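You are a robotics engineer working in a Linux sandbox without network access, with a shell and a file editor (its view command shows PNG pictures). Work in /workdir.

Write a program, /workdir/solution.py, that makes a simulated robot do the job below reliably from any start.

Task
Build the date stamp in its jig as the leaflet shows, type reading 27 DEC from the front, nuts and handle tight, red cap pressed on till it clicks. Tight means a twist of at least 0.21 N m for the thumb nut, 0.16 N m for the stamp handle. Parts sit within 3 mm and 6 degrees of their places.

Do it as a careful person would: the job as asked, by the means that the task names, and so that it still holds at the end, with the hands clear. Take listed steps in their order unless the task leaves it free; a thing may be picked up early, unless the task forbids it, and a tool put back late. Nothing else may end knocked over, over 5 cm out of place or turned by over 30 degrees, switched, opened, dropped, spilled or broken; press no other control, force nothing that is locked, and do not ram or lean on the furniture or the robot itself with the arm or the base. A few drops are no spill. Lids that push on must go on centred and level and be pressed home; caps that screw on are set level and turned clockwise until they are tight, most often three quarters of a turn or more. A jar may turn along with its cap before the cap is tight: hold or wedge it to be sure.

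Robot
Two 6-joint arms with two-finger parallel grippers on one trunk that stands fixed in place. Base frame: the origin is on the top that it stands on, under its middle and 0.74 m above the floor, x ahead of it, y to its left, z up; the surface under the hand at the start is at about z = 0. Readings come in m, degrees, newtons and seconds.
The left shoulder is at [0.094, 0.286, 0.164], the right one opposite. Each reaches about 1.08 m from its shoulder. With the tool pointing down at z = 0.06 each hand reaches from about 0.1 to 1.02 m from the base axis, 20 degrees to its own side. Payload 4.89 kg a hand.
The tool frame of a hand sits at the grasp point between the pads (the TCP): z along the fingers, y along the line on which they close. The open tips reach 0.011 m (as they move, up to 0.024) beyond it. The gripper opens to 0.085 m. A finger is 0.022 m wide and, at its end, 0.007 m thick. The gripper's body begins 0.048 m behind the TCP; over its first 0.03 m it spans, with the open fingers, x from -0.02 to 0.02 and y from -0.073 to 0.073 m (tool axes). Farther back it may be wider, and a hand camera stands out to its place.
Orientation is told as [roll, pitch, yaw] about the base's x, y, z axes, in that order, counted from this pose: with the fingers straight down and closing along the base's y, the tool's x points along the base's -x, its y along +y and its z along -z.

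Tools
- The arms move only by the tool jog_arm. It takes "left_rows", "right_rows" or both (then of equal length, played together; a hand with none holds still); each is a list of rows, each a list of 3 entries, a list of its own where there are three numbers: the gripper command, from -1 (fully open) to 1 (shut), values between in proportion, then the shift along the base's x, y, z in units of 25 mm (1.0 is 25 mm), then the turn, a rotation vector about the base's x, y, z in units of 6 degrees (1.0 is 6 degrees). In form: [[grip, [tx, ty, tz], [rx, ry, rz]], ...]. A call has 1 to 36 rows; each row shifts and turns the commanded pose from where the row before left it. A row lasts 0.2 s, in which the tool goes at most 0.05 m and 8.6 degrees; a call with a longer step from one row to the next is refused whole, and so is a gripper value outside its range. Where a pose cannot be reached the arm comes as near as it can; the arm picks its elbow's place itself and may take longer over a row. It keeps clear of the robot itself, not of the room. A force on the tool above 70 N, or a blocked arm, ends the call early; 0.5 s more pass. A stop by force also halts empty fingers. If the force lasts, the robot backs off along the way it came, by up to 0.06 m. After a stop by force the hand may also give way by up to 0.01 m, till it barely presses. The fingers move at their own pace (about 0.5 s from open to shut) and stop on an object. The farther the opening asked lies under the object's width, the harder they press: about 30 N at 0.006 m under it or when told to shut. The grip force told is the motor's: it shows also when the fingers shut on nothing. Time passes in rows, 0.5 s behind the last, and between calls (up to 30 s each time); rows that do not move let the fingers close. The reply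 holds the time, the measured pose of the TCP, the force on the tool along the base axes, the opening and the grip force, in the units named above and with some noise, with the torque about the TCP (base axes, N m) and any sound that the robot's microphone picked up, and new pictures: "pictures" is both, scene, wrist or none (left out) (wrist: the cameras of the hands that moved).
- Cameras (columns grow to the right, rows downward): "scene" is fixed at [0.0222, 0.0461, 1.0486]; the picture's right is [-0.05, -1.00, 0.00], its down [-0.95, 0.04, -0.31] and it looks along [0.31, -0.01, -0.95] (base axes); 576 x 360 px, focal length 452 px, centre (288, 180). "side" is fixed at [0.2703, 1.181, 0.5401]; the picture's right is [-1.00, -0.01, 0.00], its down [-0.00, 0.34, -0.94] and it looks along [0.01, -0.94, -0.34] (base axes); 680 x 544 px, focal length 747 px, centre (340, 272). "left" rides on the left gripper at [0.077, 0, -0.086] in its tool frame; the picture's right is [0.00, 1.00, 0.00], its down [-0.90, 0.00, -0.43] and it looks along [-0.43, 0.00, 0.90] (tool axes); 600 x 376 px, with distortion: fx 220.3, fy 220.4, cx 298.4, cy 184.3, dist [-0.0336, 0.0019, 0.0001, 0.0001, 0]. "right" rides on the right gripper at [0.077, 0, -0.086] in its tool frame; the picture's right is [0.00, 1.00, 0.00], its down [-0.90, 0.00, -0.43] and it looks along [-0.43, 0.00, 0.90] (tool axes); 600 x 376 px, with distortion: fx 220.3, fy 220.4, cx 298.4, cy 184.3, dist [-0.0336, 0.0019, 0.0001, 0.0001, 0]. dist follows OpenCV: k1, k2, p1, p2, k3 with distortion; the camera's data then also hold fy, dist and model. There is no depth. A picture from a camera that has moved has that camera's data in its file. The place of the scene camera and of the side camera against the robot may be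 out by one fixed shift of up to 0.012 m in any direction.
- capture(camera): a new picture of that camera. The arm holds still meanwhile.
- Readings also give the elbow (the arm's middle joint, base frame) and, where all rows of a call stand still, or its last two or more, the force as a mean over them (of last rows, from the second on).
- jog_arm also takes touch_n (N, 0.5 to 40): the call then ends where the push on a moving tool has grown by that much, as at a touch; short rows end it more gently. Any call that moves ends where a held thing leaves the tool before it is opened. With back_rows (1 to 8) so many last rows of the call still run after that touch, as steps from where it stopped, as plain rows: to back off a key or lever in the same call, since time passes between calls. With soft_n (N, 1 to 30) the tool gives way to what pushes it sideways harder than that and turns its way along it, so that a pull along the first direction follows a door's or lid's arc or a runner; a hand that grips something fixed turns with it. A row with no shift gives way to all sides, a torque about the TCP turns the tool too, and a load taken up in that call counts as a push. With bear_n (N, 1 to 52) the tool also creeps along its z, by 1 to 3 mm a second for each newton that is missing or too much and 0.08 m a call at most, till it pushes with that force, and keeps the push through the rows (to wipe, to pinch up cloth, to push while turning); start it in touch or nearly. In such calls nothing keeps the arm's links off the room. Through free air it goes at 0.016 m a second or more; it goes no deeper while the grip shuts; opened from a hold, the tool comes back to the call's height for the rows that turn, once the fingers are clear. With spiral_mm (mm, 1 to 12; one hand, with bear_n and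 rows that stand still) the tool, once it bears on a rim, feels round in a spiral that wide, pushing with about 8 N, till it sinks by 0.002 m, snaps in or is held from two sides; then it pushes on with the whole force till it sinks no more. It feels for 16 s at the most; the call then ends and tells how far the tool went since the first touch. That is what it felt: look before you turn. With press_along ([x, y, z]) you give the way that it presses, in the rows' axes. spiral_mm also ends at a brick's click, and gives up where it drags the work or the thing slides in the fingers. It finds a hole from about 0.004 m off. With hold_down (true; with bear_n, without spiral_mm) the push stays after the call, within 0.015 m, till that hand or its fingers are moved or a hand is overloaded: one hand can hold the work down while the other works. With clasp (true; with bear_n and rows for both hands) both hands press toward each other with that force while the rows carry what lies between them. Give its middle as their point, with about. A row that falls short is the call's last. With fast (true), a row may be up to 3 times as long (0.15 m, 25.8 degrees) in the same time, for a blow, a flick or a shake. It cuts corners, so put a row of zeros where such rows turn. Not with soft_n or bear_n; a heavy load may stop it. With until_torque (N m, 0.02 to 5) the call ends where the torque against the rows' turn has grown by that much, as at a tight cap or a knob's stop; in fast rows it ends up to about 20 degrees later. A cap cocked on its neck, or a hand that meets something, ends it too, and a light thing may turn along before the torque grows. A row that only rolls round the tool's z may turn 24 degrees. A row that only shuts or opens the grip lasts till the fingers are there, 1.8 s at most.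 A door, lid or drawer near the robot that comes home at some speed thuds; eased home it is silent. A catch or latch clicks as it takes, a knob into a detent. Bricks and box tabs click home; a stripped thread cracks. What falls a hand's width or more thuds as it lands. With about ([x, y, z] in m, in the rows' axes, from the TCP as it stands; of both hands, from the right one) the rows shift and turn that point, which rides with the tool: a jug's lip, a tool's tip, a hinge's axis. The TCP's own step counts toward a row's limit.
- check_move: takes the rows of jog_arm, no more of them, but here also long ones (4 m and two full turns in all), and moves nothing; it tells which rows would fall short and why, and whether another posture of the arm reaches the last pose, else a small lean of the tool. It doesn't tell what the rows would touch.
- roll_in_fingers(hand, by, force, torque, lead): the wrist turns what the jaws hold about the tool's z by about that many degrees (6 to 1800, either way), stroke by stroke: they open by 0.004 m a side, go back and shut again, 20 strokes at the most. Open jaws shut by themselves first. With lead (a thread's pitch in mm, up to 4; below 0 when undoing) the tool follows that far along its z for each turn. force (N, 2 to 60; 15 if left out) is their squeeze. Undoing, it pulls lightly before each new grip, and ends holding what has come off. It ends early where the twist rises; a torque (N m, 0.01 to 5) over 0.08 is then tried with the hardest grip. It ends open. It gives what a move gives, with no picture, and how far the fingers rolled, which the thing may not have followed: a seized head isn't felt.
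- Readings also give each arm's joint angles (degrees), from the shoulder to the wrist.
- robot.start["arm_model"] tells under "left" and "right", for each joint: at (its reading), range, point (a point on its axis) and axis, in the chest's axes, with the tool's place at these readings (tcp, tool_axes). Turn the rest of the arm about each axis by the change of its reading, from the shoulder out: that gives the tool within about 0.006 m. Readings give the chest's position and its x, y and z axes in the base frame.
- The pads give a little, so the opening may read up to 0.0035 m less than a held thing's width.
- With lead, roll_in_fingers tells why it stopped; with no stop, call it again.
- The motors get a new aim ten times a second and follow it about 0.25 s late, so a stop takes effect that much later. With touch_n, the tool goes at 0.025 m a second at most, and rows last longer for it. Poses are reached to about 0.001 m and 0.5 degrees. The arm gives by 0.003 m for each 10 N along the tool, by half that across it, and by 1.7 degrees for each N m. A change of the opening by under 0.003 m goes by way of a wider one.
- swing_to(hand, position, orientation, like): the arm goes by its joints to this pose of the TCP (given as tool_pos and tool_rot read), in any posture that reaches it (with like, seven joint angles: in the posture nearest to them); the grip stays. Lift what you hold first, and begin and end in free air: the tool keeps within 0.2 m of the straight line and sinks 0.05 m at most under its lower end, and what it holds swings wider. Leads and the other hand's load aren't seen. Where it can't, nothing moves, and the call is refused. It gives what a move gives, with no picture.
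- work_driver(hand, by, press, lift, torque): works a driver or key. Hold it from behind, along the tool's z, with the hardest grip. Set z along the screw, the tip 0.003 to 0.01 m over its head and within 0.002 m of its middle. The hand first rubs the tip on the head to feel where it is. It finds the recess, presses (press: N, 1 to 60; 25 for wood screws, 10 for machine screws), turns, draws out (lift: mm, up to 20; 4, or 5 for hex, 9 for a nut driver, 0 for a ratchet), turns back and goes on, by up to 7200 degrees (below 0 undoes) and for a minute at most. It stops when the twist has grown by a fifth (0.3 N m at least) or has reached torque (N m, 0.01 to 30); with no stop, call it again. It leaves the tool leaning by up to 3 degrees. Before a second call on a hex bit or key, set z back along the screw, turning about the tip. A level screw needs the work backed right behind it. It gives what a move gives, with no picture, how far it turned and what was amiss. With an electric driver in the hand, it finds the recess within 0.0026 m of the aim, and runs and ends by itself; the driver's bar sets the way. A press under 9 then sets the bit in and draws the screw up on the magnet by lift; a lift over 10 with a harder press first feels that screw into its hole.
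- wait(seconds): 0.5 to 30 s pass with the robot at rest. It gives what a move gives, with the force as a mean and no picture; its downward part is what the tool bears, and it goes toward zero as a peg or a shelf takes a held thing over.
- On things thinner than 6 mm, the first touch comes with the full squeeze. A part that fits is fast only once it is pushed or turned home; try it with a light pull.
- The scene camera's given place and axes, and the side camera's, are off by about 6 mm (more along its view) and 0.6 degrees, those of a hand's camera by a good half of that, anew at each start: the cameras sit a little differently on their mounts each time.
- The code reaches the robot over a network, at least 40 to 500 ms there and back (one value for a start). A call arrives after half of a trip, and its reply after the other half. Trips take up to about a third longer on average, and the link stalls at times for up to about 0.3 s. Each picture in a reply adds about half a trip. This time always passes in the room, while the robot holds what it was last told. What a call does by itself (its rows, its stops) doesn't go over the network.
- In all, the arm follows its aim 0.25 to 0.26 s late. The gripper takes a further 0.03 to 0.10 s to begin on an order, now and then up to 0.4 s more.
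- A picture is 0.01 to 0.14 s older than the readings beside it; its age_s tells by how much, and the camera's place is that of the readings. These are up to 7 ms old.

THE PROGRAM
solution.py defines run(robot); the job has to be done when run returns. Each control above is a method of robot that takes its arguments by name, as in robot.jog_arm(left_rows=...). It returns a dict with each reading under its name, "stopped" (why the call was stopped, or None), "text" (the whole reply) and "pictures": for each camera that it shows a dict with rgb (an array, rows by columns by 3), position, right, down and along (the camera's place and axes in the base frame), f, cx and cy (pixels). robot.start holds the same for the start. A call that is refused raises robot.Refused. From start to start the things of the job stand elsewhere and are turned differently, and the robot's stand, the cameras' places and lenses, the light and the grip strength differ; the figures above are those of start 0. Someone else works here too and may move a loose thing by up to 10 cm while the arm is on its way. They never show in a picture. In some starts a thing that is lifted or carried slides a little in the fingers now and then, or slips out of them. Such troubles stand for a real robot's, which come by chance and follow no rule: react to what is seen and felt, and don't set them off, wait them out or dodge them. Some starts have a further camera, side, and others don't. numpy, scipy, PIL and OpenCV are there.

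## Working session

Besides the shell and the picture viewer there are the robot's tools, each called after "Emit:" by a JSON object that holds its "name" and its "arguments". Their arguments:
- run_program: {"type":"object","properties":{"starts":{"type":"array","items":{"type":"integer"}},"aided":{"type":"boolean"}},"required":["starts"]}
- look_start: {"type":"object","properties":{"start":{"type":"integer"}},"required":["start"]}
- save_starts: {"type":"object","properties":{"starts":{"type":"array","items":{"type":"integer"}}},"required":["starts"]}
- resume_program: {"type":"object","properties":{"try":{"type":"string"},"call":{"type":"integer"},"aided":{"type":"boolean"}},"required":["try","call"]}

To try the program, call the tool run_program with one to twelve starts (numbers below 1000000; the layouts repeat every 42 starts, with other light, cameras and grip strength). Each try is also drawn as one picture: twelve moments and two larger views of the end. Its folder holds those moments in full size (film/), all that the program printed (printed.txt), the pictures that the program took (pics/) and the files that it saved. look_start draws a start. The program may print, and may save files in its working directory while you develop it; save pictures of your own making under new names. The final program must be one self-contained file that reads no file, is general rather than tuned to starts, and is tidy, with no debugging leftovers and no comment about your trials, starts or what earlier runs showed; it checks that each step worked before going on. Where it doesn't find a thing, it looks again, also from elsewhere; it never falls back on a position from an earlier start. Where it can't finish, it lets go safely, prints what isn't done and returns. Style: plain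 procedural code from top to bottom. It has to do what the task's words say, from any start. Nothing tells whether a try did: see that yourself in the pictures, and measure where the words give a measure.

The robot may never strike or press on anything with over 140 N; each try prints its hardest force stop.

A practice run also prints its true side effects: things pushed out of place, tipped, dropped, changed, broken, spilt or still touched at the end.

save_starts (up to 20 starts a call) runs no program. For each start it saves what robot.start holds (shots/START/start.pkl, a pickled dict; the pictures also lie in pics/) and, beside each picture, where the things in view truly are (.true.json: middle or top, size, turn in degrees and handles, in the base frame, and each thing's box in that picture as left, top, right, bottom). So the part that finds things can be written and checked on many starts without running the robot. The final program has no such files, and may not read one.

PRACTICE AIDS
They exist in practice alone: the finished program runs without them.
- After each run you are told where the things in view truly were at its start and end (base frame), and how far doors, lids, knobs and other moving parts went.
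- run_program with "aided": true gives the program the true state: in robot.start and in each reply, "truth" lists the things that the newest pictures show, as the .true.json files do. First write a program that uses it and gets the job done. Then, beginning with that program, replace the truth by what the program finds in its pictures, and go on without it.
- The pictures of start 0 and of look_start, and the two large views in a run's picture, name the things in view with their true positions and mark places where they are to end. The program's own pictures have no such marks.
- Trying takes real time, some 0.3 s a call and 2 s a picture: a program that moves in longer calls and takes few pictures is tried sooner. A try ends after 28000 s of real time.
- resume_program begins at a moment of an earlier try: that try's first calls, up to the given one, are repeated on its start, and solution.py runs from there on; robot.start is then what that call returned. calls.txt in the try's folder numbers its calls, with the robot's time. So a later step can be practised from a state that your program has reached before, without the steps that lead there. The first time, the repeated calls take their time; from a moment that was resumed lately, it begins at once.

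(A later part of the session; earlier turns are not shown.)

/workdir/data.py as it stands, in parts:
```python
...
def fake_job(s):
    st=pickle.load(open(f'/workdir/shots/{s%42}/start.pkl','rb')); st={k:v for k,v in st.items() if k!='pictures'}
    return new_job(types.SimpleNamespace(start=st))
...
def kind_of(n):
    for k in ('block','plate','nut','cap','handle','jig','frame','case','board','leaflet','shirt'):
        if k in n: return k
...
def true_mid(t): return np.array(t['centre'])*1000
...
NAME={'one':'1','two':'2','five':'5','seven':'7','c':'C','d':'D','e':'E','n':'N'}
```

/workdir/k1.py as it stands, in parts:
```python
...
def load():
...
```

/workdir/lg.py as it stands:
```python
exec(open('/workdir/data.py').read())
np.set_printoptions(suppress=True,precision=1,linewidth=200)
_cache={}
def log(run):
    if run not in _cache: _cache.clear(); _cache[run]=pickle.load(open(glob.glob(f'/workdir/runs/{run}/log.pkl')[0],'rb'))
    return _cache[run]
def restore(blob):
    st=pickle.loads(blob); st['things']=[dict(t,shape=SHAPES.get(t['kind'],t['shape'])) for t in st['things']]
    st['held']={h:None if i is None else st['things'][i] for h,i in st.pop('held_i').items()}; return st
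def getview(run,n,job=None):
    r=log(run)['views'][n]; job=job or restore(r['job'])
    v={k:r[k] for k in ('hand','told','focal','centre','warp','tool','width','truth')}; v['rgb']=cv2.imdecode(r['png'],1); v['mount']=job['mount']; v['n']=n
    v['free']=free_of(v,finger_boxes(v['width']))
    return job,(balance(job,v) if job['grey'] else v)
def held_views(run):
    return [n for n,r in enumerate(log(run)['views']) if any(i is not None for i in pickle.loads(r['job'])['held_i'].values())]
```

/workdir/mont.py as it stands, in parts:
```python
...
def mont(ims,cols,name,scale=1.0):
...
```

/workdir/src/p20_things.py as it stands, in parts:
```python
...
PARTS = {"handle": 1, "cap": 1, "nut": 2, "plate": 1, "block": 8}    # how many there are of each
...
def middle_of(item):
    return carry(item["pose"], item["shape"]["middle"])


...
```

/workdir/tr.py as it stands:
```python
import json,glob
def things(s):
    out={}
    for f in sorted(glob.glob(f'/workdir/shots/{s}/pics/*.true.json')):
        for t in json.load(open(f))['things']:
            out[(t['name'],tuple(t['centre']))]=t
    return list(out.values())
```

```bash
cd /workdir; grep -v "settle\|  aim\|  load\|started" runs/016_start0/log.txt | cut -c1-200 | sed -n '/install type block C/,$p' | head -24; echo; cat runs/016_start1/log.txt | cut -c1-250; echo; cat runs/016_start3/log.txt | cut -c1-200 | head -60
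```

```text
[236 260s] ==== install type block C real 178 cpu 24
[236 260s]  plan cpu 0.1 right direct=True plain=True w24 open42 cost1.8 lean 0 roll 24 grip [ 0.   0.  47.8]
[239 264s]    short: right hand would fall short: row 19, 20 (row 19: the arm would meet the other arm; short by 0.037 m and 2.0 degrees; no clear posture reaches the last pose from
[240 264s]    short: right hand would fall short: row 19, 20 (row 19: the arm would meet the other arm; short by 0.037 m and 2.0 degrees; no clear posture reaches the last pose from
[241 264s]    short: right hand would fall short: row 19, 20, 23 (row 19: the arm would meet the other arm; short by 0.036 m and 2.0 degrees; no clear posture reaches the last pose 
[242 264s]    short: right hand would fall short: row 19, 20, 23, 24, 25 (row 19: the arm would meet the other arm; short by 0.016 m and 1.0 degrees; no clear posture reaches the la
[242 264s]    route right [361.9 368.2 128.7] None cpu 0.2
[243 264s]    short: right hand would fall short: row 19, 20 (row 19: the arm would meet the other arm; short by 0.037 m and 2.0 degrees; no clear posture reaches the last pose from
[244 264s]    short: right hand would fall short: row 19, 20 (row 19: the arm would meet the other arm; short by 0.037 m and 2.0 degrees; no clear posture reaches the last pose from
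[245 264s]    short: right hand would fall short: row 19, 20, 23 (row 19: the arm would meet the other arm; short by 0.036 m and 2.0 degrees; no clear posture reaches the last pose 
[246 264s]    short: right hand would fall short: row 19, 20, 23, 24, 25 (row 19: the arm would meet the other arm; short by 0.016 m and 1.0 degrees; no clear posture reaches the la
[246 264s]    route right [361.9 368.2 128.7] None cpu 0.3
[247 264s]    short: right hand would fall short: row 21, 22, 23 (row 21: the arm would meet the other arm; short by 0.022 m and 2.0 degrees; no clear posture reaches the last pose 
[248 264s]    short: right hand would fall short: row 21, 22, 23, 25 (row 21: the arm would meet the other arm; short by 0.021 m and 2.0 degrees; no clear posture reaches the last p
[249 264s]    short: right hand would fall short: row 21, 22, 23, 25, 26 (row 21: the arm would meet the other arm; short by 0.016 m and 2.0 degrees; no clear posture reaches the la
[249 264s]    route right [331.4 405.3 128.7] None cpu 1.4
[250 264s]    short: right hand would fall short: row 19, 20, 21 (row 19: the arm would meet the other arm; short by 0.007 m and 0.0 degrees; another posture of the arm reaches the 
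[252 264s]    stop jog_arm {} None heard None F [-0.6, -0.1, 0.2] Tz 0.01 z 161.9 OOR 
[253 272s]    short: right hand would fall short: row 1, 2 (row 1: the arm would meet the other arm; short by 0.033 m and 1.0 degrees; another posture of the arm reaches the last po
[254 272s]    short: right hand would fall short: row 1, 2 (row 1: the arm would meet the other arm; short by 0.033 m and 1.0 degrees; another posture of the arm reaches the last po
[256 272s]    stop jog_arm {} None heard None F [-0.3, -0.6, -0.1] Tz 0.02 z 161.7 OOR 
[257 273s]    short: right hand would fall short: row 1, 2, 3, 4, 5, 6 (row 1: the arm would meet the other arm; short by 0.005 m and 7.0 degrees; no clear posture reaches the last 
[258 273s]    short: right hand would fall short: row 1, 2, 3, 4, 5, 6 (row 1: the arm would meet the other arm; short by 0.005 m and 7.0 degrees; no clear posture reaches the last 
[259 273s]    short: right hand would fall short: row 1, 2, 3, 4, 5, 6, 8 (row 1: the arm would meet the other arm; short by 0.003 m and 7.0 degrees; no clear posture reaches the la

[49 41s]    route right [ 390. -400.  330.] None cpu 0.0
[50 42s]    route right [ 390. -400.  330.] None cpu 0.0
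[51 43s]    route right [ 390. -400.  330.] None cpu 0.0
[52 44s] survey raised the right arm finds no way back
[54 45s]    route right [ 390. -400.  330.] None cpu 0.0
[55 46s]    route right [ 390. -400.  330.] None cpu 0.0
[56 47s]    route right [ 390. -400.  330.] None cpu 0.0
[57 48s] END real 30 cpu 3

[60 80s] calibrate 0.21 n=18 [(array([ 1.3,  1.8, -1.9]), array([ 0.1,  0.4, -0.3])), (array([1.5, 1.3, 2.8]), array([ 0. ,  0.2, -0.3]))]
[60 80s] survey cpu 16 {'left': 652, 'right': -580, 'back': 709} views 18
[60 80s]        jig at [310.1  45.2  14. ] tilt 0 s0.00  ERR [ 0.1  0.2 -0. ] tilt 0
[60 80s]        frame at [310.1  45.   50.5] tilt 0 s0.00  ERR [ 0.1 -0.   2.5] tilt 0 dyaw 0.0
[60 80s]        board at [ 310.  -235.2   10.5] tilt 0 s0.71  ERR [ 0.  -0.2 -0.5] tilt 0
[60 80s]        case at [341.5 301.6  13. ] tilt 0 s0.66  ERR [0.5 0.6 0. ] tilt 0
[60 80s]        leaflet at [ 569.8 -201.9  132.5] tilt 0 s0.62  ERR [ 0.8 -7.9 -0.5] tilt 0
[60 80s]        handle at [ 280.  -264.9   44.5] tilt 0 s0.59  ERR [-0.   0.1 -0.5] tilt 0
[60 80s]        cap at [ 279.9 -322.9   15.5] tilt 0 s0.88  ERR [-0.1  0.1 -0.5] tilt 0
[60 80s]        nut at [ 279.8 -146.8   15.5] tilt 0 s0.83  ERR [-0.2  0.2 -0.5] tilt 0
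[60 80s]        nut at [ 279.9 -205.    15.5] tilt 0 s0.81  ERR [-0.1  0.  -0.5] tilt 0
[60 80s]        plate at [ 214.8 -254.    10.5] tilt 0 s0.86  ERR [-0.2 -0.  -0.5] tilt 0 dyaw 0.4
[60 80s]        block5 at [368.3 242.6  26.1] tilt 0 s0.87 m0.92  ERR [ 0.3 -0.4  0.1] tilt 0 dyaw 0.7
[60 80s]        block1 at [310.4 284.   25.9] tilt 0 s0.83 m0.92  ERR [ 0.4  0.  -0.1] tilt 0 dyaw 0.4
[60 80s]        blockE at [308.4 246.1  26.1] tilt 0 s0.81 m0.91  ERR [0.4 0.1 0.1] tilt 0 dyaw 0.1
[60 80s]        blockC at [314.7 360.   26. ] tilt 0 s0.78 m0.91  ERR [-0.3  0.   0. ] tilt 0 dyaw 0.3
[60 80s]        blockN at [372.7 318.8  26.1] tilt 0 s0.77 m0.87  ERR [ 0.7 -0.2  0.1] tilt 0 dyaw -0.1
[60 80s]        block7 at [215.1  31.5  20. ] tilt 0 s0.71 m0.96  ERR [ 0.1  0.5 -0. ] tilt 0 dyaw 0.1
[60 80s]        blockD at [322.4 195.1  20. ] tilt 0 s0.71 m0.90  ERR [0.4 0.1 0. ] tilt 0 dyaw 0.5
[60 80s]        block2 at [210.3 296.6  20. ] tilt 0 s0.69 m0.91  ERR [ 0.3 -0.4 -0. ] tilt 0 dyaw 0.5
[60 80s] ==== install type block 2 real 59 cpu 16
[60 80s]  plan cpu 0.1 right direct=True plain=True w24 open42 cost1.5 lean 0 roll -59 grip [ 0.   0.  47.8]
[63 97s]    short: right hand would fall short: row 18 (row 18: the arm would meet the other arm; short by 0.006 m and 0.0 degrees; no clear posture reaches the last pose from her
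[64 97s]    short: right hand would fall short: row 19 (row 19: the arm would meet the other arm; short by 0.012 m and 0.0 degrees; no clear posture reaches the last pose from her
[65 97s]    short: right hand would fall short: row 20 (row 20: the arm would meet the other arm; short by 0.009 m and 0.0 degrees; no clear posture reaches the last pose from her
[66 97s]    short: right hand would fall short: row 22 (row 22: the arm would meet the other arm; short by 0.004 m and 0.0 degrees; no clear posture reaches the last pose from her
[66 97s]    route right [246.  236.3 122.8] None cpu 0.2
[67 97s]    short: right hand would fall short: row 18 (row 18: the arm would meet the other arm; short by 0.006 m and 0.0 degrees; no clear posture reaches the last pose from her
[68 97s]    short: right hand would fall short: row 19 (row 19: the arm would meet the other arm; short by 0.012 m and 0.0 degrees; no clear posture reaches the last pose from her
[69 97s]    short: right hand would fall short: row 20 (row 20: the arm would meet the other arm; short by 0.009 m and 0.0 degrees; no clear posture reaches the last pose from her
[70 97s]    short: right hand would fall short: row 22 (row 22: the arm would meet the other arm; short by 0.004 m and 0.0 degrees; no clear posture reaches the last pose from her
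[70 97s]    route right [246.  236.3 122.8] None cpu 0.2
[74 107s]    short: right hand would fall short: row 3, 4, 5, 6, 7, 8, 9, 10, 11, 12 (row 3: the arm would meet the other arm; short by 0.01 m and 7.0 degrees; no clear posture rea
[75 107s]    short: right hand would fall short: row 3, 4, 5, 6, 7, 8, 9, 10, 11, 12 (row 3: the arm would meet the other arm; short by 0.01 m and 7.0 degrees; no clear posture rea
[76 107s]    short: right hand would fall short: row 6, 7, 8, 9, 10, 11, 12, 13, 14, 16 (row 6: the arm would meet the other arm; short by 0.011 m and 7.0 degrees; no clear posture
[77 107s]    short: right hand would fall short: row 9, 10, 11, 12, 13, 14, 15, 17, 18 (row 9: the arm would meet the other arm; short by 0.011 m and 8.0 degrees; no clear posture 
[77 107s]    route right [147.5 265.5 122.8] None cpu 0.1
[80 113s]  sight v[18, 19] block2 at [210.2 296.8  20. ] tilt 0 s0.67 m0.93  ERR [ 0.2 -0.2  0. ] tilt 0 dyaw 0.2 cpu 0.3
[80 113s]  plan cpu 0.0 right direct=True plain=True w24 open42 cost1.6 lean 0 roll -59 grip [ 0.   0.  47.8]
[81 113s]    short: right hand would fall short: row 3, 4, 5, 6, 7, 8, 9, 10, 11 (row 3: the arm would meet the other arm; short by 0.004 m and 3.0 degrees; no clear posture reache
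[82 113s]    short: right hand would fall short: row 3, 4, 5, 6, 7, 8, 9, 10, 11, 12, 13 (row 3: the arm would meet the other arm; short by 0.004 m and 3.0 degrees; no clear postur
[83 113s]    short: right hand would fall short: row 6, 7, 8, 9, 10, 11, 12, 13, 14, 15 (row 6: the arm would meet the other arm; short by 0.004 m and 3.0 degrees; no clear posture
[84 113s]    short: right hand would fall short: row 12, 13, 14, 15, 16, 17, 18 (row 12: the arm would meet the other arm; short by 0.028 m and 0.0 degrees; no clear posture reache
[84 113s]    route right [210.2 296.8 112.8] None cpu 0.1
[84 113s]  plan cpu 0.0 right direct=True plain=True w24 open42 cost2.0 lean 0 roll 121 grip [ 0.   0.  47.8]
[85 113s]    short: right hand would fall short: row 5, 6, 7, 8, 9, 10, 11, 12, 13, 14, 15, 16, 17, 18, 19, 20, 21, 22, 23, 24, 25, 26, 27, 28, 29, 30, 31, 32 (row 5: the arm would
[86 113s]    short: right hand would fall short: row 5, 6, 7, 8, 9, 10, 11, 12, 13, 14, 15, 16, 17, 18, 19, 20, 21, 22, 23, 24, 25, 26, 27, 28, 29, 30, 31, 32, 33, 34 (row 5: the a
[87 113s]    short: right hand would fall short: row 16, 17, 18, 19, 20, 21, 22, 23, 24, 25, 26, 27, 28, 29, 30, 31, 32, 33, 34, 35, 36 (row 16: the arm would meet the other arm; s
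[88 113s]    short: right hand would fall short: row 18, 19, 20 (row 18: the arm would meet the other arm; short by 0.053 m and 0.0 degrees; no clear posture reaches the last pose 
[88 113s]    route right [210.2 296.8 112.8] None cpu 0.4
[88 113s]  plan cpu 0.1 left direct=False plain=False w24 open42 cost8.0 lean 35 roll 2 grip [10.2  0.  44.6]
[94 130s]  confirm block2 at [210.2 296.9  20. ] tilt 0 s0.70 m0.95  ERR [ 0.2 -0.1  0. ] tilt 0 dyaw 0.4
[96 135s]   settle n0 [ 0.5  0.2 -0.2] [ 0.2  0.2 -0.1]
[98 137s]  grasp width 24.0 in_hand [-16.8   0.   42.3]
[102 142s]   load v22 shift [0. 0. 0.] turn [0. 0. 0.]  ERR [0.2 0.5 0.2] tilt 0 dyaw -0.1 Fz -0.8
[104 144s]    stop jog_arm {'touch_n': 4} stopped in row 11 (left hand): the force on the tool changed by as much as  heard None F [0.0, 0.6, 0.2] Tz -0.06 z 44.4  
[107 152s]  set_down [223.9 294.9  76.8] cpu 0.1
[107 152s]  plan cpu 0.0 right direct=True plain=True w24 open42 cost2.1 lean 0 roll 111 grip [ 0.   0.  47.8]
[110 156s]    short: right hand would fall short: row 22, 23, 24 (row 22: the arm would meet the other arm; short by 0.02 m and 2.0 degrees; no clear posture reaches the last pose f
[111 156s]    short: right hand would fall short: row 22, 23, 24, 26 (row 22: the arm would meet the other arm; short by 0.006 m and 1.0 degrees; no clear posture reaches the last p
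```

```bash
cd /workdir; cat > t11.py <<'EOF'
exec(open('/workdir/lg.py').read())
for s in range(42):
    T=_things(s); o='%2d '%s
    for t in T:
        k=kind_of(t['name']); c=true_mid(t)
        if k in('jig',): o+=' JIG(%d,%d)'%tuple(c[:2])
        if k=='board': o+=' BRD(%d,%d)'%tuple(c[:2])
        if k in PARTS and not any(w in t['name'] for w in ('one','five','letter n')):
            d=min(np.hypot(c[0]-94,c[1]-286),np.hypot(c[0]-94,c[1]+286))
            if d<245: o+=' %s(%d,%d|%d)'%(NAME.get(t['name'].split()[-1],k[:3]),c[0],c[1],d)
    print(o)
ims=[cv2.imread(f)[:,:,::-1] for f in sorted(glob.glob('shots/*/pics/*side.png'))[:40:7]][:4]
mont(ims,2,'a.png')
st=pickle.load(open('shots/0/start.pkl','rb')); print({k:v for k,v in st['arm_model']['right'].items() if k in('range','at')})
EOF
python3 t11.py
```

```text
 0  C(296,345|210) E(290,231|203) nut(280,-209|201) han(286,-320|194) cap(292,-413|235)
 1  C(296,344|210) 7(209,185|153) E(300,230|213) nut(267,-118|241) nut(278,-201|202) han(278,-261|185) cap(234,-414|189)
 2  C(184,242|100) 7(126,110|178) E(194,128|186) 2(206,312|114) D(251,172|194) nut(160,-234|84) nut(165,-292|71) han(171,-352|101)
 3  C(315,360|233) E(308,246|217) 2(210,297|116) pla(215,-254|125) nut(280,-147|232) nut(280,-205|202) han(280,-265|187) cap(280,-323|189)
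 4  C(171,376|118) 7(104,61|225) E(184,263|92) 2(286,160|229) D(239,307|146) pla(284,-294|190) nut(174,-161|148) nut(167,-218|99) han(180,-272|87) cap(178,-330|94) JIG(210,45)
 5  C(227,288|133) E(230,174|176) D(289,214|207) nut(238,-190|173) nut(230,-255|139) han(230,-315|139) cap(219,-397|167) JIG(260,-5)
 6  C(243,325|154) 7(158,260|69) E(272,215|191) D(321,267|227) pla(257,-429|216) nut(216,-203|147) nut(231,-248|142) han(231,-308|138) cap(231,-366|158)
 7  C(277,358|196) E(276,244|186) D(336,281|242) nut(280,-147|232) nut(280,-205|202) han(280,-265|187) cap(252,-448|226) JIG(310,45) BRD(310,-235)
 8  C(330,347|243) E(330,233|241) 2(279,161|223) pla(257,-266|164) han(330,-265|236) cap(330,-323|238)
 9  2(279,371|203) han(330,-265|236) cap(310,-339|222) JIG(360,45)
10  C(290,322|199) E(300,209|219) 2(233,202|162) nut(276,-175|213) nut(280,-255|188) han(280,-315|188) cap(201,-420|171) JIG(310,-5)
11  C(286,278|192) 7(215,81|238) nut(280,-197|206) nut(280,-255|188) han(280,-315|188) cap(201,-469|211)
12  C(235,308|142) E(261,197|189) D(311,247|220) nut(213,-204|144) nut(230,-255|139) han(230,-315|139) cap(230,-373|161)
13  C(265,270|171) nut(280,-247|190) nut(284,-314|192) han(280,-365|202)
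14  C(270,363|192) 7(260,197|188) E(318,260|225) 2(228,92|235) nut(268,-139|227) nut(269,-230|183) han(264,-322|173) cap(180,-376|124) JIG(310,45) BRD(301,-226)
15  C(280,347|195) E(280,233|193) nut(268,-123|238) nut(260,-205|184) han(280,-265|187) cap(280,-323|189)
16  C(280,247|190) E(280,133|240) nut(275,-241|186) nut(289,-293|195) han(277,-359|197) cap(277,-417|225) BRD(306,-329)
17  C(280,297|186) 7(156,193|111) E(280,183|212) nut(263,-208|186) nut(280,-255|188) han(280,-315|188) cap(280,-373|205) BRD(310,-285) JIG(310,-5)
18  C(330,297|236) 7(242,170|188) 2(264,279|170) nut(320,-194|244) han(325,-312|232) BRD(354,-281)
19  7(252,287|158) han(334,-299|240) cap(323,-365|242)
20  C(230,297|136) E(230,183|170) D(290,221|206) nut(236,-161|189) nut(230,-255|139) han(230,-315|139) cap(268,-434|228) BRD(260,-285) JIG(260,-5)
21  7(307,337|219) pla(248,-308|155) nut(330,-255|238) han(330,-315|237) BRD(360,-285)
22  C(227,195|161) 7(155,204|102) 2(164,257|75) nut(230,-297|136) nut(230,-355|152) han(230,-415|187) cap(214,-469|218) BRD(260,-385)
23  C(230,247|141) E(230,133|204) D(290,171|227) pla(326,-324|235) nut(243,-259|151) nut(227,-301|133) han(226,-361|151) cap(231,-440|206) BRD(257,-331)
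24  C(289,263|196) E(284,149|234) pla(201,-241|116) nut(263,-244|174) nut(280,-305|186) han(280,-365|202) cap(280,-423|231)
25  C(305,353|221) E(269,200|194) 2(212,222|134) pla(205,-134|188) nut(280,-147|232) nut(280,-205|202) han(277,-339|190) cap(276,-429|231) BRD(310,-235)
26  7(270,159|217) han(330,-265|236) cap(330,-323|238) JIG(360,45)
27  C(206,282|112) 7(128,116|173) E(246,175|188) D(289,232|202) pla(148,-266|57) nut(235,-213|158) nut(230,-305|137) han(230,-365|157) cap(204,-492|233) JIG(260,-55)
28  C(180,247|94) 7(272,303|178) E(180,133|175) D(240,171|185) nut(161,-239|81) nut(168,-298|74) han(180,-365|116) cap(171,-460|190) BRD(210,-335)
29  C(277,252|186) pla(202,-458|203) nut(280,-247|190) nut(280,-305|186) han(280,-365|202) cap(269,-433|228)
30  C(308,285|214) 7(238,172|183) 2(210,281|116) nut(280,-247|190) nut(280,-305|186) han(288,-354|205)
31  C(286,279|192) E(290,165|230) 2(196,411|161) nut(275,-165|217) nut(266,-248|176) han(266,-308|173) cap(188,-475|211) JIG(310,-5) BRD(296,-278)
32  C(303,366|223) 7(229,159|185) E(317,253|225) 2(221,284|127) nut(280,-205|202) han(280,-265|187)
33  C(285,328|195) 7(241,258|149) E(305,216|222) 2(102,290|8) pla(189,-117|193) nut(280,-147|232) nut(280,-205|202) han(295,-265|202) cap(155,-349|87)
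34  C(247,186|182) nut(230,-297|136) nut(235,-363|160) han(230,-415|187) cap(219,-467|219) BRD(260,-385)
35  C(330,247|239) 7(269,120|241) nut(330,-305|236) BRD(360,-335)
36  C(291,344|205) E(281,230|195) 2(161,229|87) pla(222,-402|172) nut(280,-205|202) han(280,-265|187) cap(280,-323|189) BRD(310,-235) JIG(310,45)
37  C(226,364|153) 7(108,248|40) E(206,252|117) D(272,279|178) pla(123,-270|33) nut(185,-132|178) nut(180,-205|118) han(180,-265|88) cap(180,-323|93) JIG(210,45)
38  C(180,297|86) 7(316,264|223) E(180,183|134) 2(229,137|201) D(240,221|159) pla(316,-301|222) nut(178,-211|112) nut(180,-255|91) han(180,-315|90) cap(190,-364|123)
39  C(247,310|154) E(229,197|161) D(295,225|210) nut(213,-162|171) nut(231,-272|137) han(218,-381|156) cap(201,-449|194)
40  C(259,295|165) 7(166,362|104) E(240,183|178) D(306,211|224) nut(223,-197|156) nut(243,-240|155) han(229,-315|138) cap(234,-394|176)
41  C(274,262|181) 7(171,70|229) E(265,149|219) 2(211,253|121) nut(220,-222|141) nut(230,-305|137) han(210,-360|137) cap(230,-423|193)
{'at': [23.28, 14.75, 0.0, 78.54, 93.28, 90.0, 23.28], 'range': [[-170.0, 170.0], [-95.0, 112.0], [0.0, 0.0], [2.0, 164.0], [-66.0, 273.0], [-170.0, 170.0], [-175.0, 175.0]]}
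```

View /workdir/v/a.png

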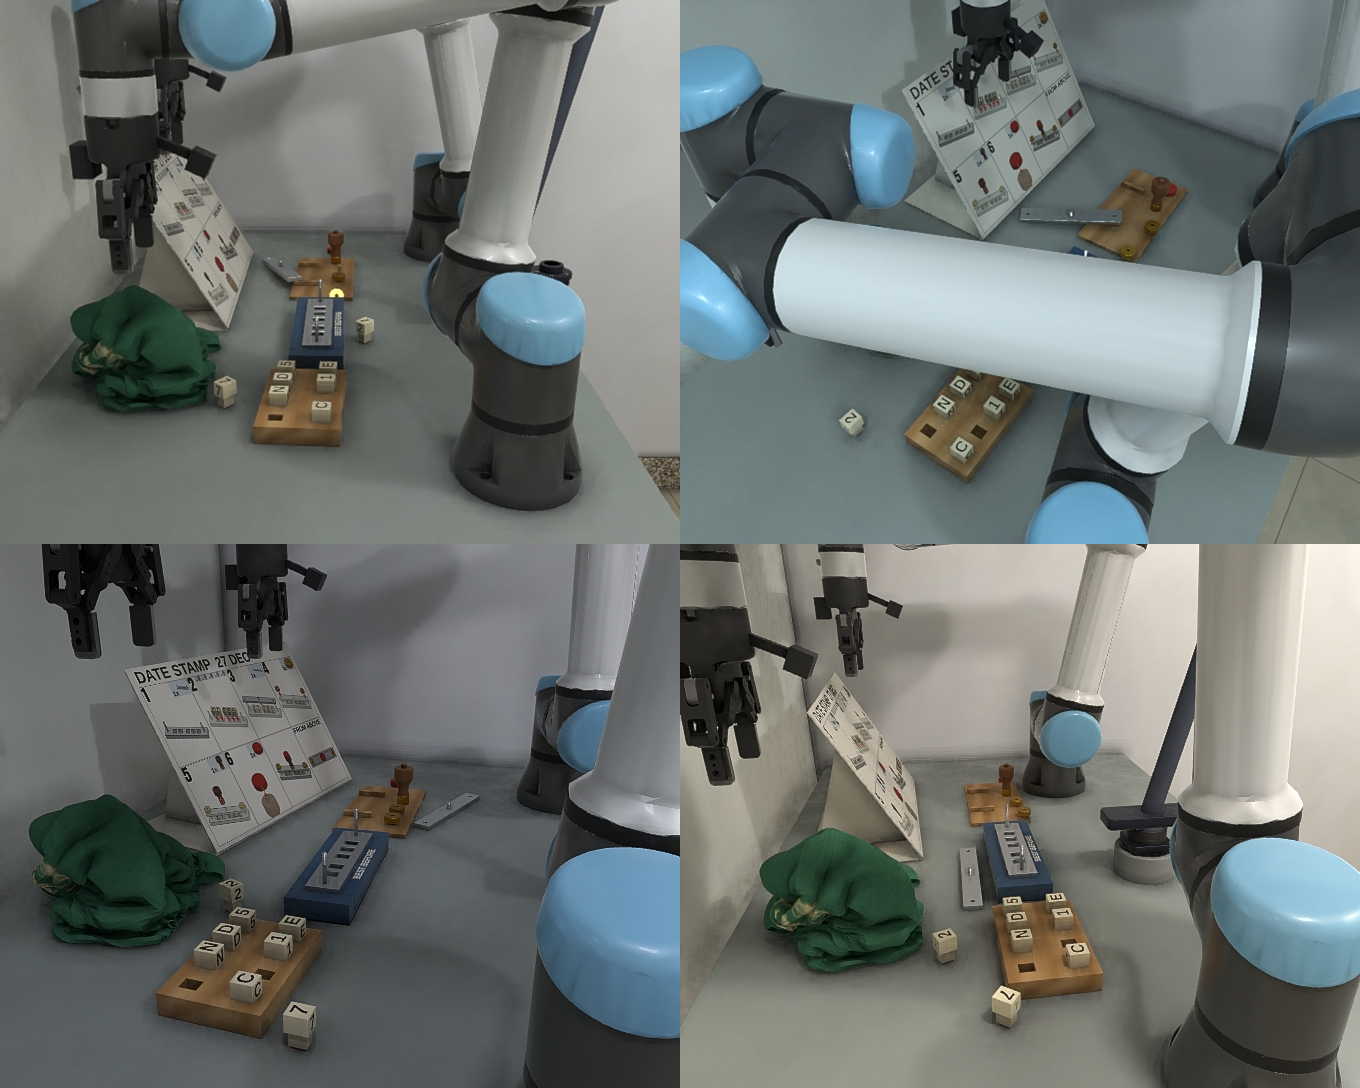

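```bash
cd /workdir; cat > t11.py <<'EOF'
exec(open('/workdir/lg.py').read())
for s in range(42):
    T=_things(s); job=fake_job(s); L,R=job['shoulder']['left'],job['shoulder']['right']; o='%2d %s '%(s,L.round())
    for t in T:
        k=kind_of(t['name']); c=true_mid(t)
        if k in PARTS and not any(w in t['name'] for w in ('one','five','letter n')):
            d=min(np.hypot(*(c-L)[:2]),np.hypot(*(c-R)[:2]))
            if d<235: o+=' %s(%d,%d|%d)'%(NAME.get(t['name'].split()[-1],k[:3]),c[0],c[1],d)
    print(o)
st=pickle.load(open('shots/0/start.pkl','rb')); print(st['arm_model']['right'])
EOF
python3 t11.py; grep -l "start" runs/01[3-6]*/calls.txt | head -1; sed -n 45,57p runs/016_start1/calls.txt | cut -c1-200; python3 - <<'EOF'
exec(open('/workdir/lg.py').read())
L=log('016_start1'); job=restore(L['views'][-1]['job']); print(job['table'],job['shoulder'],[(t['kind'],middle_of(t)) for t in job['things']])
EOF
```

```text
 0 [ 60. 420. 164.]  cap(292,-413|232)
 1 [ 60. 420. 164.]  cap(234,-414|174)
 2 [ 60. 420. 164.]  C(184,242|216) 2(206,312|181) nut(160,-234|211) nut(165,-292|165) han(171,-352|130)
 3 [ 60. 420. 164.]  2(210,297|193) pla(215,-254|226)
 4 [ 60. 420. 164.]  C(171,376|119) E(184,263|200) D(239,307|211) nut(167,-218|228) han(180,-272|190) cap(178,-330|148)
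 5 [ 60. 420. 164.]  C(227,288|212) han(230,-315|199) cap(219,-397|160)
 6 [ 60. 420. 164.]  C(243,325|206) 7(158,260|187) pla(257,-429|197) han(231,-308|204) cap(231,-366|179)
 7 [ 60. 420. 164.]  C(277,358|225) cap(252,-448|194)
 8 [ 60. 420. 164.] 
 9 [ 60. 420. 164.]  2(279,371|224)
10 [ 60. 420. 164.]  cap(201,-420|141)
11 [ 60. 420. 164.]  cap(201,-469|149)
12 [ 60. 420. 164.]  C(235,308|207) han(230,-315|199) cap(230,-373|176)
13 [ 60. 420. 164.]  han(280,-365|226)
14 [ 60. 420. 164.]  C(270,363|217) han(264,-322|226) cap(180,-376|127)
15 [ 60. 420. 164.]  C(280,347|231)
16 [ 60. 420. 164.]  han(277,-359|225) cap(277,-417|216)
17 [ 60. 420. 164.]  cap(280,-373|224)
18 [ 60. 420. 164.] 
19 [ 60. 420. 164.]  7(252,287|233)
20 [ 60. 420. 164.]  C(230,297|209) han(230,-315|199) cap(268,-434|208)
21 [ 60. 420. 164.]  pla(248,-308|218)
22 [ 60. 420. 164.]  2(164,257|193) nut(230,-297|209) nut(230,-355|181) han(230,-415|169) cap(214,-469|161)
23 [ 60. 420. 164.]  nut(227,-301|204) han(226,-361|176) cap(231,-440|172)
24 [ 60. 420. 164.]  pla(201,-241|227) han(280,-365|226) cap(280,-423|220)
25 [ 60. 420. 164.]  han(277,-339|231) cap(276,-429|216)
26 [ 60. 420. 164.] 
27 [ 60. 420. 164.]  C(206,282|200) pla(148,-266|177) nut(230,-305|205) han(230,-365|178) cap(204,-492|160)
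28 [ 60. 420. 164.]  C(180,247|210) nut(161,-239|207) nut(168,-298|162) han(180,-365|131) cap(171,-460|117)
29 [ 60. 420. 164.]  pla(202,-458|146) han(280,-365|226) cap(269,-433|209)
30 [ 60. 420. 164.]  2(210,281|204) cap(286,-447|227)
31 [ 60. 420. 164.]  2(196,411|136) han(266,-308|234) cap(188,-475|139)
32 [ 60. 420. 164.]  2(221,284|210)
33 [ 60. 420. 164.]  2(102,290|136) cap(155,-349|118)
34 [ 60. 420. 164.]  pla(244,-564|233) nut(230,-297|210) nut(235,-363|184) han(230,-415|170) cap(219,-467|165)
35 [ 60. 420. 164.] 
36 [ 60. 420. 164.]  2(161,229|215) pla(222,-402|163)
37 [ 60. 420. 164.]  C(226,364|175) 7(108,248|178) E(206,252|222) pla(123,-270|162) han(180,-265|196) cap(180,-323|154)
38 [ 60. 420. 164.]  C(180,297|171) nut(180,-255|204) han(180,-315|159) cap(190,-364|141)
39 [ 60. 420. 164.]  C(247,310|217) nut(231,-272|226) han(218,-381|162) cap(201,-449|144)
40 [ 60. 420. 164.]  C(259,295|234) 7(166,362|120) han(229,-315|199) cap(234,-394|175)
41 [ 60. 420. 164.]  2(211,253|225) nut(230,-305|205) han(210,-360|161) cap(230,-423|170)
{'at': [23.28, 14.75, 0.0, 78.54, 93.28, 90.0, 23.28], 'range': [[-170.0, 170.0], [-95.0, 112.0], [0.0, 0.0], [2.0, 164.0], [-66.0, 273.0], [-170.0, 170.0], [-175.0, 175.0]], 'point': [[0.06, -0.42, 0.0], [0.0055, -0.2932, 0.0], [0.0055, -0.2932, 0.0], [0.1566, -0.3708, 0.411], [0.5161, -0.2161, 0.3886], [0.4659, -0.0994, 0.3886], [0.5578, -0.0599, 0.2885]], 'axis': [[0.0, 0.0, 1.0], [-0.3953, 0.9186, 0.0], [0.0, 0.0, 0.0], [-0.3953, 0.9186, 0.0], [0.3953, -0.9186, 0.0], [-0.9186, -0.3953, 0.0], [-0.0001, 0.0, -1.0]], 'slides': [False, False, False, False, False, False, False], 'tcp': [0.5578, -0.0599, 0.1465], 'tool_axes': [[-1.0, 0.0, 0.0001], [0.0, 1.0, 0.0], [-0.0001, 0.0, -1.0]]}
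45 37.1 s jog_arm
46 37.2 s capture
47 37.4 s check_move
48 40.6 s jog_arm
49 40.7 s capture
50 41.8 s jog_arm
51 42.8 s jog_arm
52 43.8 s jog_arm
53 44.0 s check_move
54 45.0 s jog_arm
55 46.0 s jog_arm
56 47.0 s jog_arm
57 48.0 s jog_arm
{'left': 660.0, 'right': -568.0, 'back': np.float64(716.0417343413887)} {'left': array([ 59.9, 420. , 164. ]), 'right': array([  59.9, -420. ,  164. ])} [('jig', array([309.3,  39.4,  14. ])), ('frame', array([309.3,  39.4,  50.5])), ('board', array([ 305.9, -228.9,   10.5])), ('case', array([327.2, 284.7,  13. ])), ('leaflet', array([ 583.7, -271.5,  132.5])), ('shirt', array([558.2, 194. ,  59.7]))]
```

```bash
cd /workdir; cat t7.py; cat dev.py; python3 - <<'EOF'
from tr import things
for t in things(28): print(t)
EOF
grep -h "short:" runs/016_start*/log.txt | sed 's/.*(row [0-9]*: //; s/; short.*//' | sort | uniq -c
```

```text
exec(open('/workdir/data.py').read())
np.set_printoptions(suppress=True,precision=1,linewidth=200)
for s in [int(a) for a in sys.argv[1:]]:
    job,V,truth=prep2(s)
    for t in job['things']: t['fitted']=t['kind'] in('jig','frame')
    for kind in PARTS: job['things']+=find_parts(job,V,kind,PARTS[kind],job['things'])
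    for step in STEPS:
        seat=dict(zip(("name", "kind", "sign", "base", "place"), step)); seat["base"] = next(item for item in all_of(job, seat["base"]) if item["fitted"])
        it=choose(job,seat)
        if it is None: print(s,seat['name'],'none'); continue
        t0=time.time(); r=plan_grip(job,it,seat,others(job,it))
        print(s,seat['name'],middle_of(it),'tilt %.0f'%angle(it['pose'][:3,2],UP),'%.1fs'%(time.time()-t0), r and '%s direct=%s plain=%s w%.0f open%.0f cost%.1f lean %.0f roll %.0f' % (r['hand'], r['direct'], r['plain'], r['width'], r['opening'], r['cost'], angle(r['tool'][:3, 2], -UP), posture(job, r['hand'], r['tool'])['roll']))
        it['pose']=seat_pose(seat); it['fitted']=True
# loads the source parts into one namespace for offline work
import sys; sys.path.insert(0,"/workdir")
import glob as _g
for _f in sorted(_g.glob('/workdir/src/p*.py')): exec(compile(open(_f).read(),_f,'exec'))
import pickle, time
from mont import mont
{'name': 'type block letter c', 'centre': [0.18, 0.247, 0.026], 'size': [0.02, 0.024, 0.04], 'yaw': -90.0, 'tilt': 0, 'foot_top_z': [0.006, 0.046], 'box': [385, 399, 410, 425]}
{'name': 'type block seven', 'centre': [0.272, 0.303, 0.02], 'size': [0.02, 0.024, 0.04], 'yaw': 53.0, 'tilt': 0, 'foot_top_z': [0.0, 0.04], 'box': [312, 442, 341, 485]}
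{'name': 'type block letter e', 'centre': [0.18, 0.133, 0.026], 'size': [0.02, 0.024, 0.04], 'yaw': -90.0, 'tilt': 0, 'foot_top_z': [0.006, 0.046], 'box': [366, 349, 386, 370]}
{'name': 'type block two', 'centre': [0.333, 0.187, 0.02], 'size': [0.02, 0.024, 0.04], 'yaw': -69.0, 'tilt': 0, 'foot_top_z': [0.0, 0.04], 'box': [252, 384, 277, 421]}
{'name': 'type block letter d', 'centre': [0.24, 0.171, 0.026], 'size': [0.02, 0.024, 0.04], 'yaw': -90.0, 'tilt': 0, 'foot_top_z': [0.006, 0.046], 'box': [327, 368, 347, 391]}
{'name': 'stamp top plate', 'centre': [0.287, -0.018, 0.011], 'size': [0.19, 0.028, 0.021], 'yaw': 88.0, 'tilt': 0, 'foot_top_z': [0.0, 0.021], 'box': [280, 303, 303, 367]}
{'name': 'thumb nut', 'centre': [0.161, -0.239, 0.016], 'size': [0.028, 0.028, 0.015], 'yaw': -154.0, 'tilt': 0, 'foot_top_z': [0.008, 0.023], 'box': [337, 263, 351, 274]}
{'name': 'thumb nut', 'centre': [0.168, -0.298, 0.016], 'size': [0.028, 0.028, 0.015], 'yaw': 58.0, 'tilt': 0, 'foot_top_z': [0.008, 0.023], 'box': [330, 253, 343, 263]}
{'name': 'stamp handle', 'centre': [0.18, -0.365, 0.045], 'size': [0.034, 0.034, 0.073], 'yaw': -90.0, 'tilt': 0, 'foot_top_z': [0.008, 0.081], 'box': [319, 219, 334, 253]}
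{'name': 'red handle cap', 'centre': [0.171, -0.46, 0.012], 'size': [0.032, 0.032, 0.015], 'yaw': -65.0, 'tilt': 20, 'foot_top_z': [-0.002, 0.026]}
{'name': 'date stamp leaflet', 'centre': [0.471, -0.296, 0.133], 'size': [0.42, 0.193, 0.265], 'yaw': -86.0, 'tilt': 0, 'foot_top_z': [0.0, 0.265], 'box': [127, 128, 243, 319]}
{'name': 'green staff t-shirt', 'centre': [0.457, 0.093, 0.044], 'corners': [[0.366, 0.164, 0.003], [0.392, -0.055, 0.007], [0.541, -0.008, 0.002], [0.52, 0.168, 0.061]], 'top_z': 0.144, 'box': [79, 284, 244, 428]}
{'name': 'type block five', 'centre': [0.24, 0.133, 0.026], 'size': [0.02, 0.024, 0.04], 'yaw': -90.0, 'tilt': 0, 'foot_top_z': [0.006, 0.046], 'box': [323, 353, 342, 374]}
{'name': 'type block letter n', 'centre': [0.24, 0.209, 0.026], 'size': [0.02, 0.024, 0.04], 'yaw': -90.0, 'tilt': 0, 'foot_top_z': [0.006, 0.046], 'box': [331, 385, 353, 409]}
{'name': 'stamp parts board', 'centre': [0.21, -0.335, 0.011], 'size': [0.23, 0.12, 0.021], 'yaw': -90.0, 'tilt': 0, 'foot_top_z': [0.0, 0.021], 'box': [284, 238, 351, 283]}
{'name': 'type case', 'centre': [0.21, 0.19, 0.013], 'size': [0.16, 0.11, 0.026], 'yaw': -90.0, 'tilt': 0, 'foot_top_z': [0.0, 0.026], 'box': [312, 355, 423, 456]}
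      1 [421 456s]    short: right hand would fall short: row 1, 2, 3, 4, 5, 6, 7, 8, 9, 10, 11, 12, 13, 14, 15, 16, 17, 18, 19, 20, 21, 22, 23, 24, 25, 26, 27, 28, 29, 30, 31, 32, 33 (row 
      2 the a
      1 the arm would
      1 the arm would m
      1 the arm would me
      1 the arm would meet t
      1 the arm would meet the o
      1 the arm would meet the other
      1 the arm would meet the other 
      1 the arm would meet the other ar
    501 the arm would meet the other arm
      1 the arm would meet the other arm; s
      1 the arm would meet the other arm; sh
```

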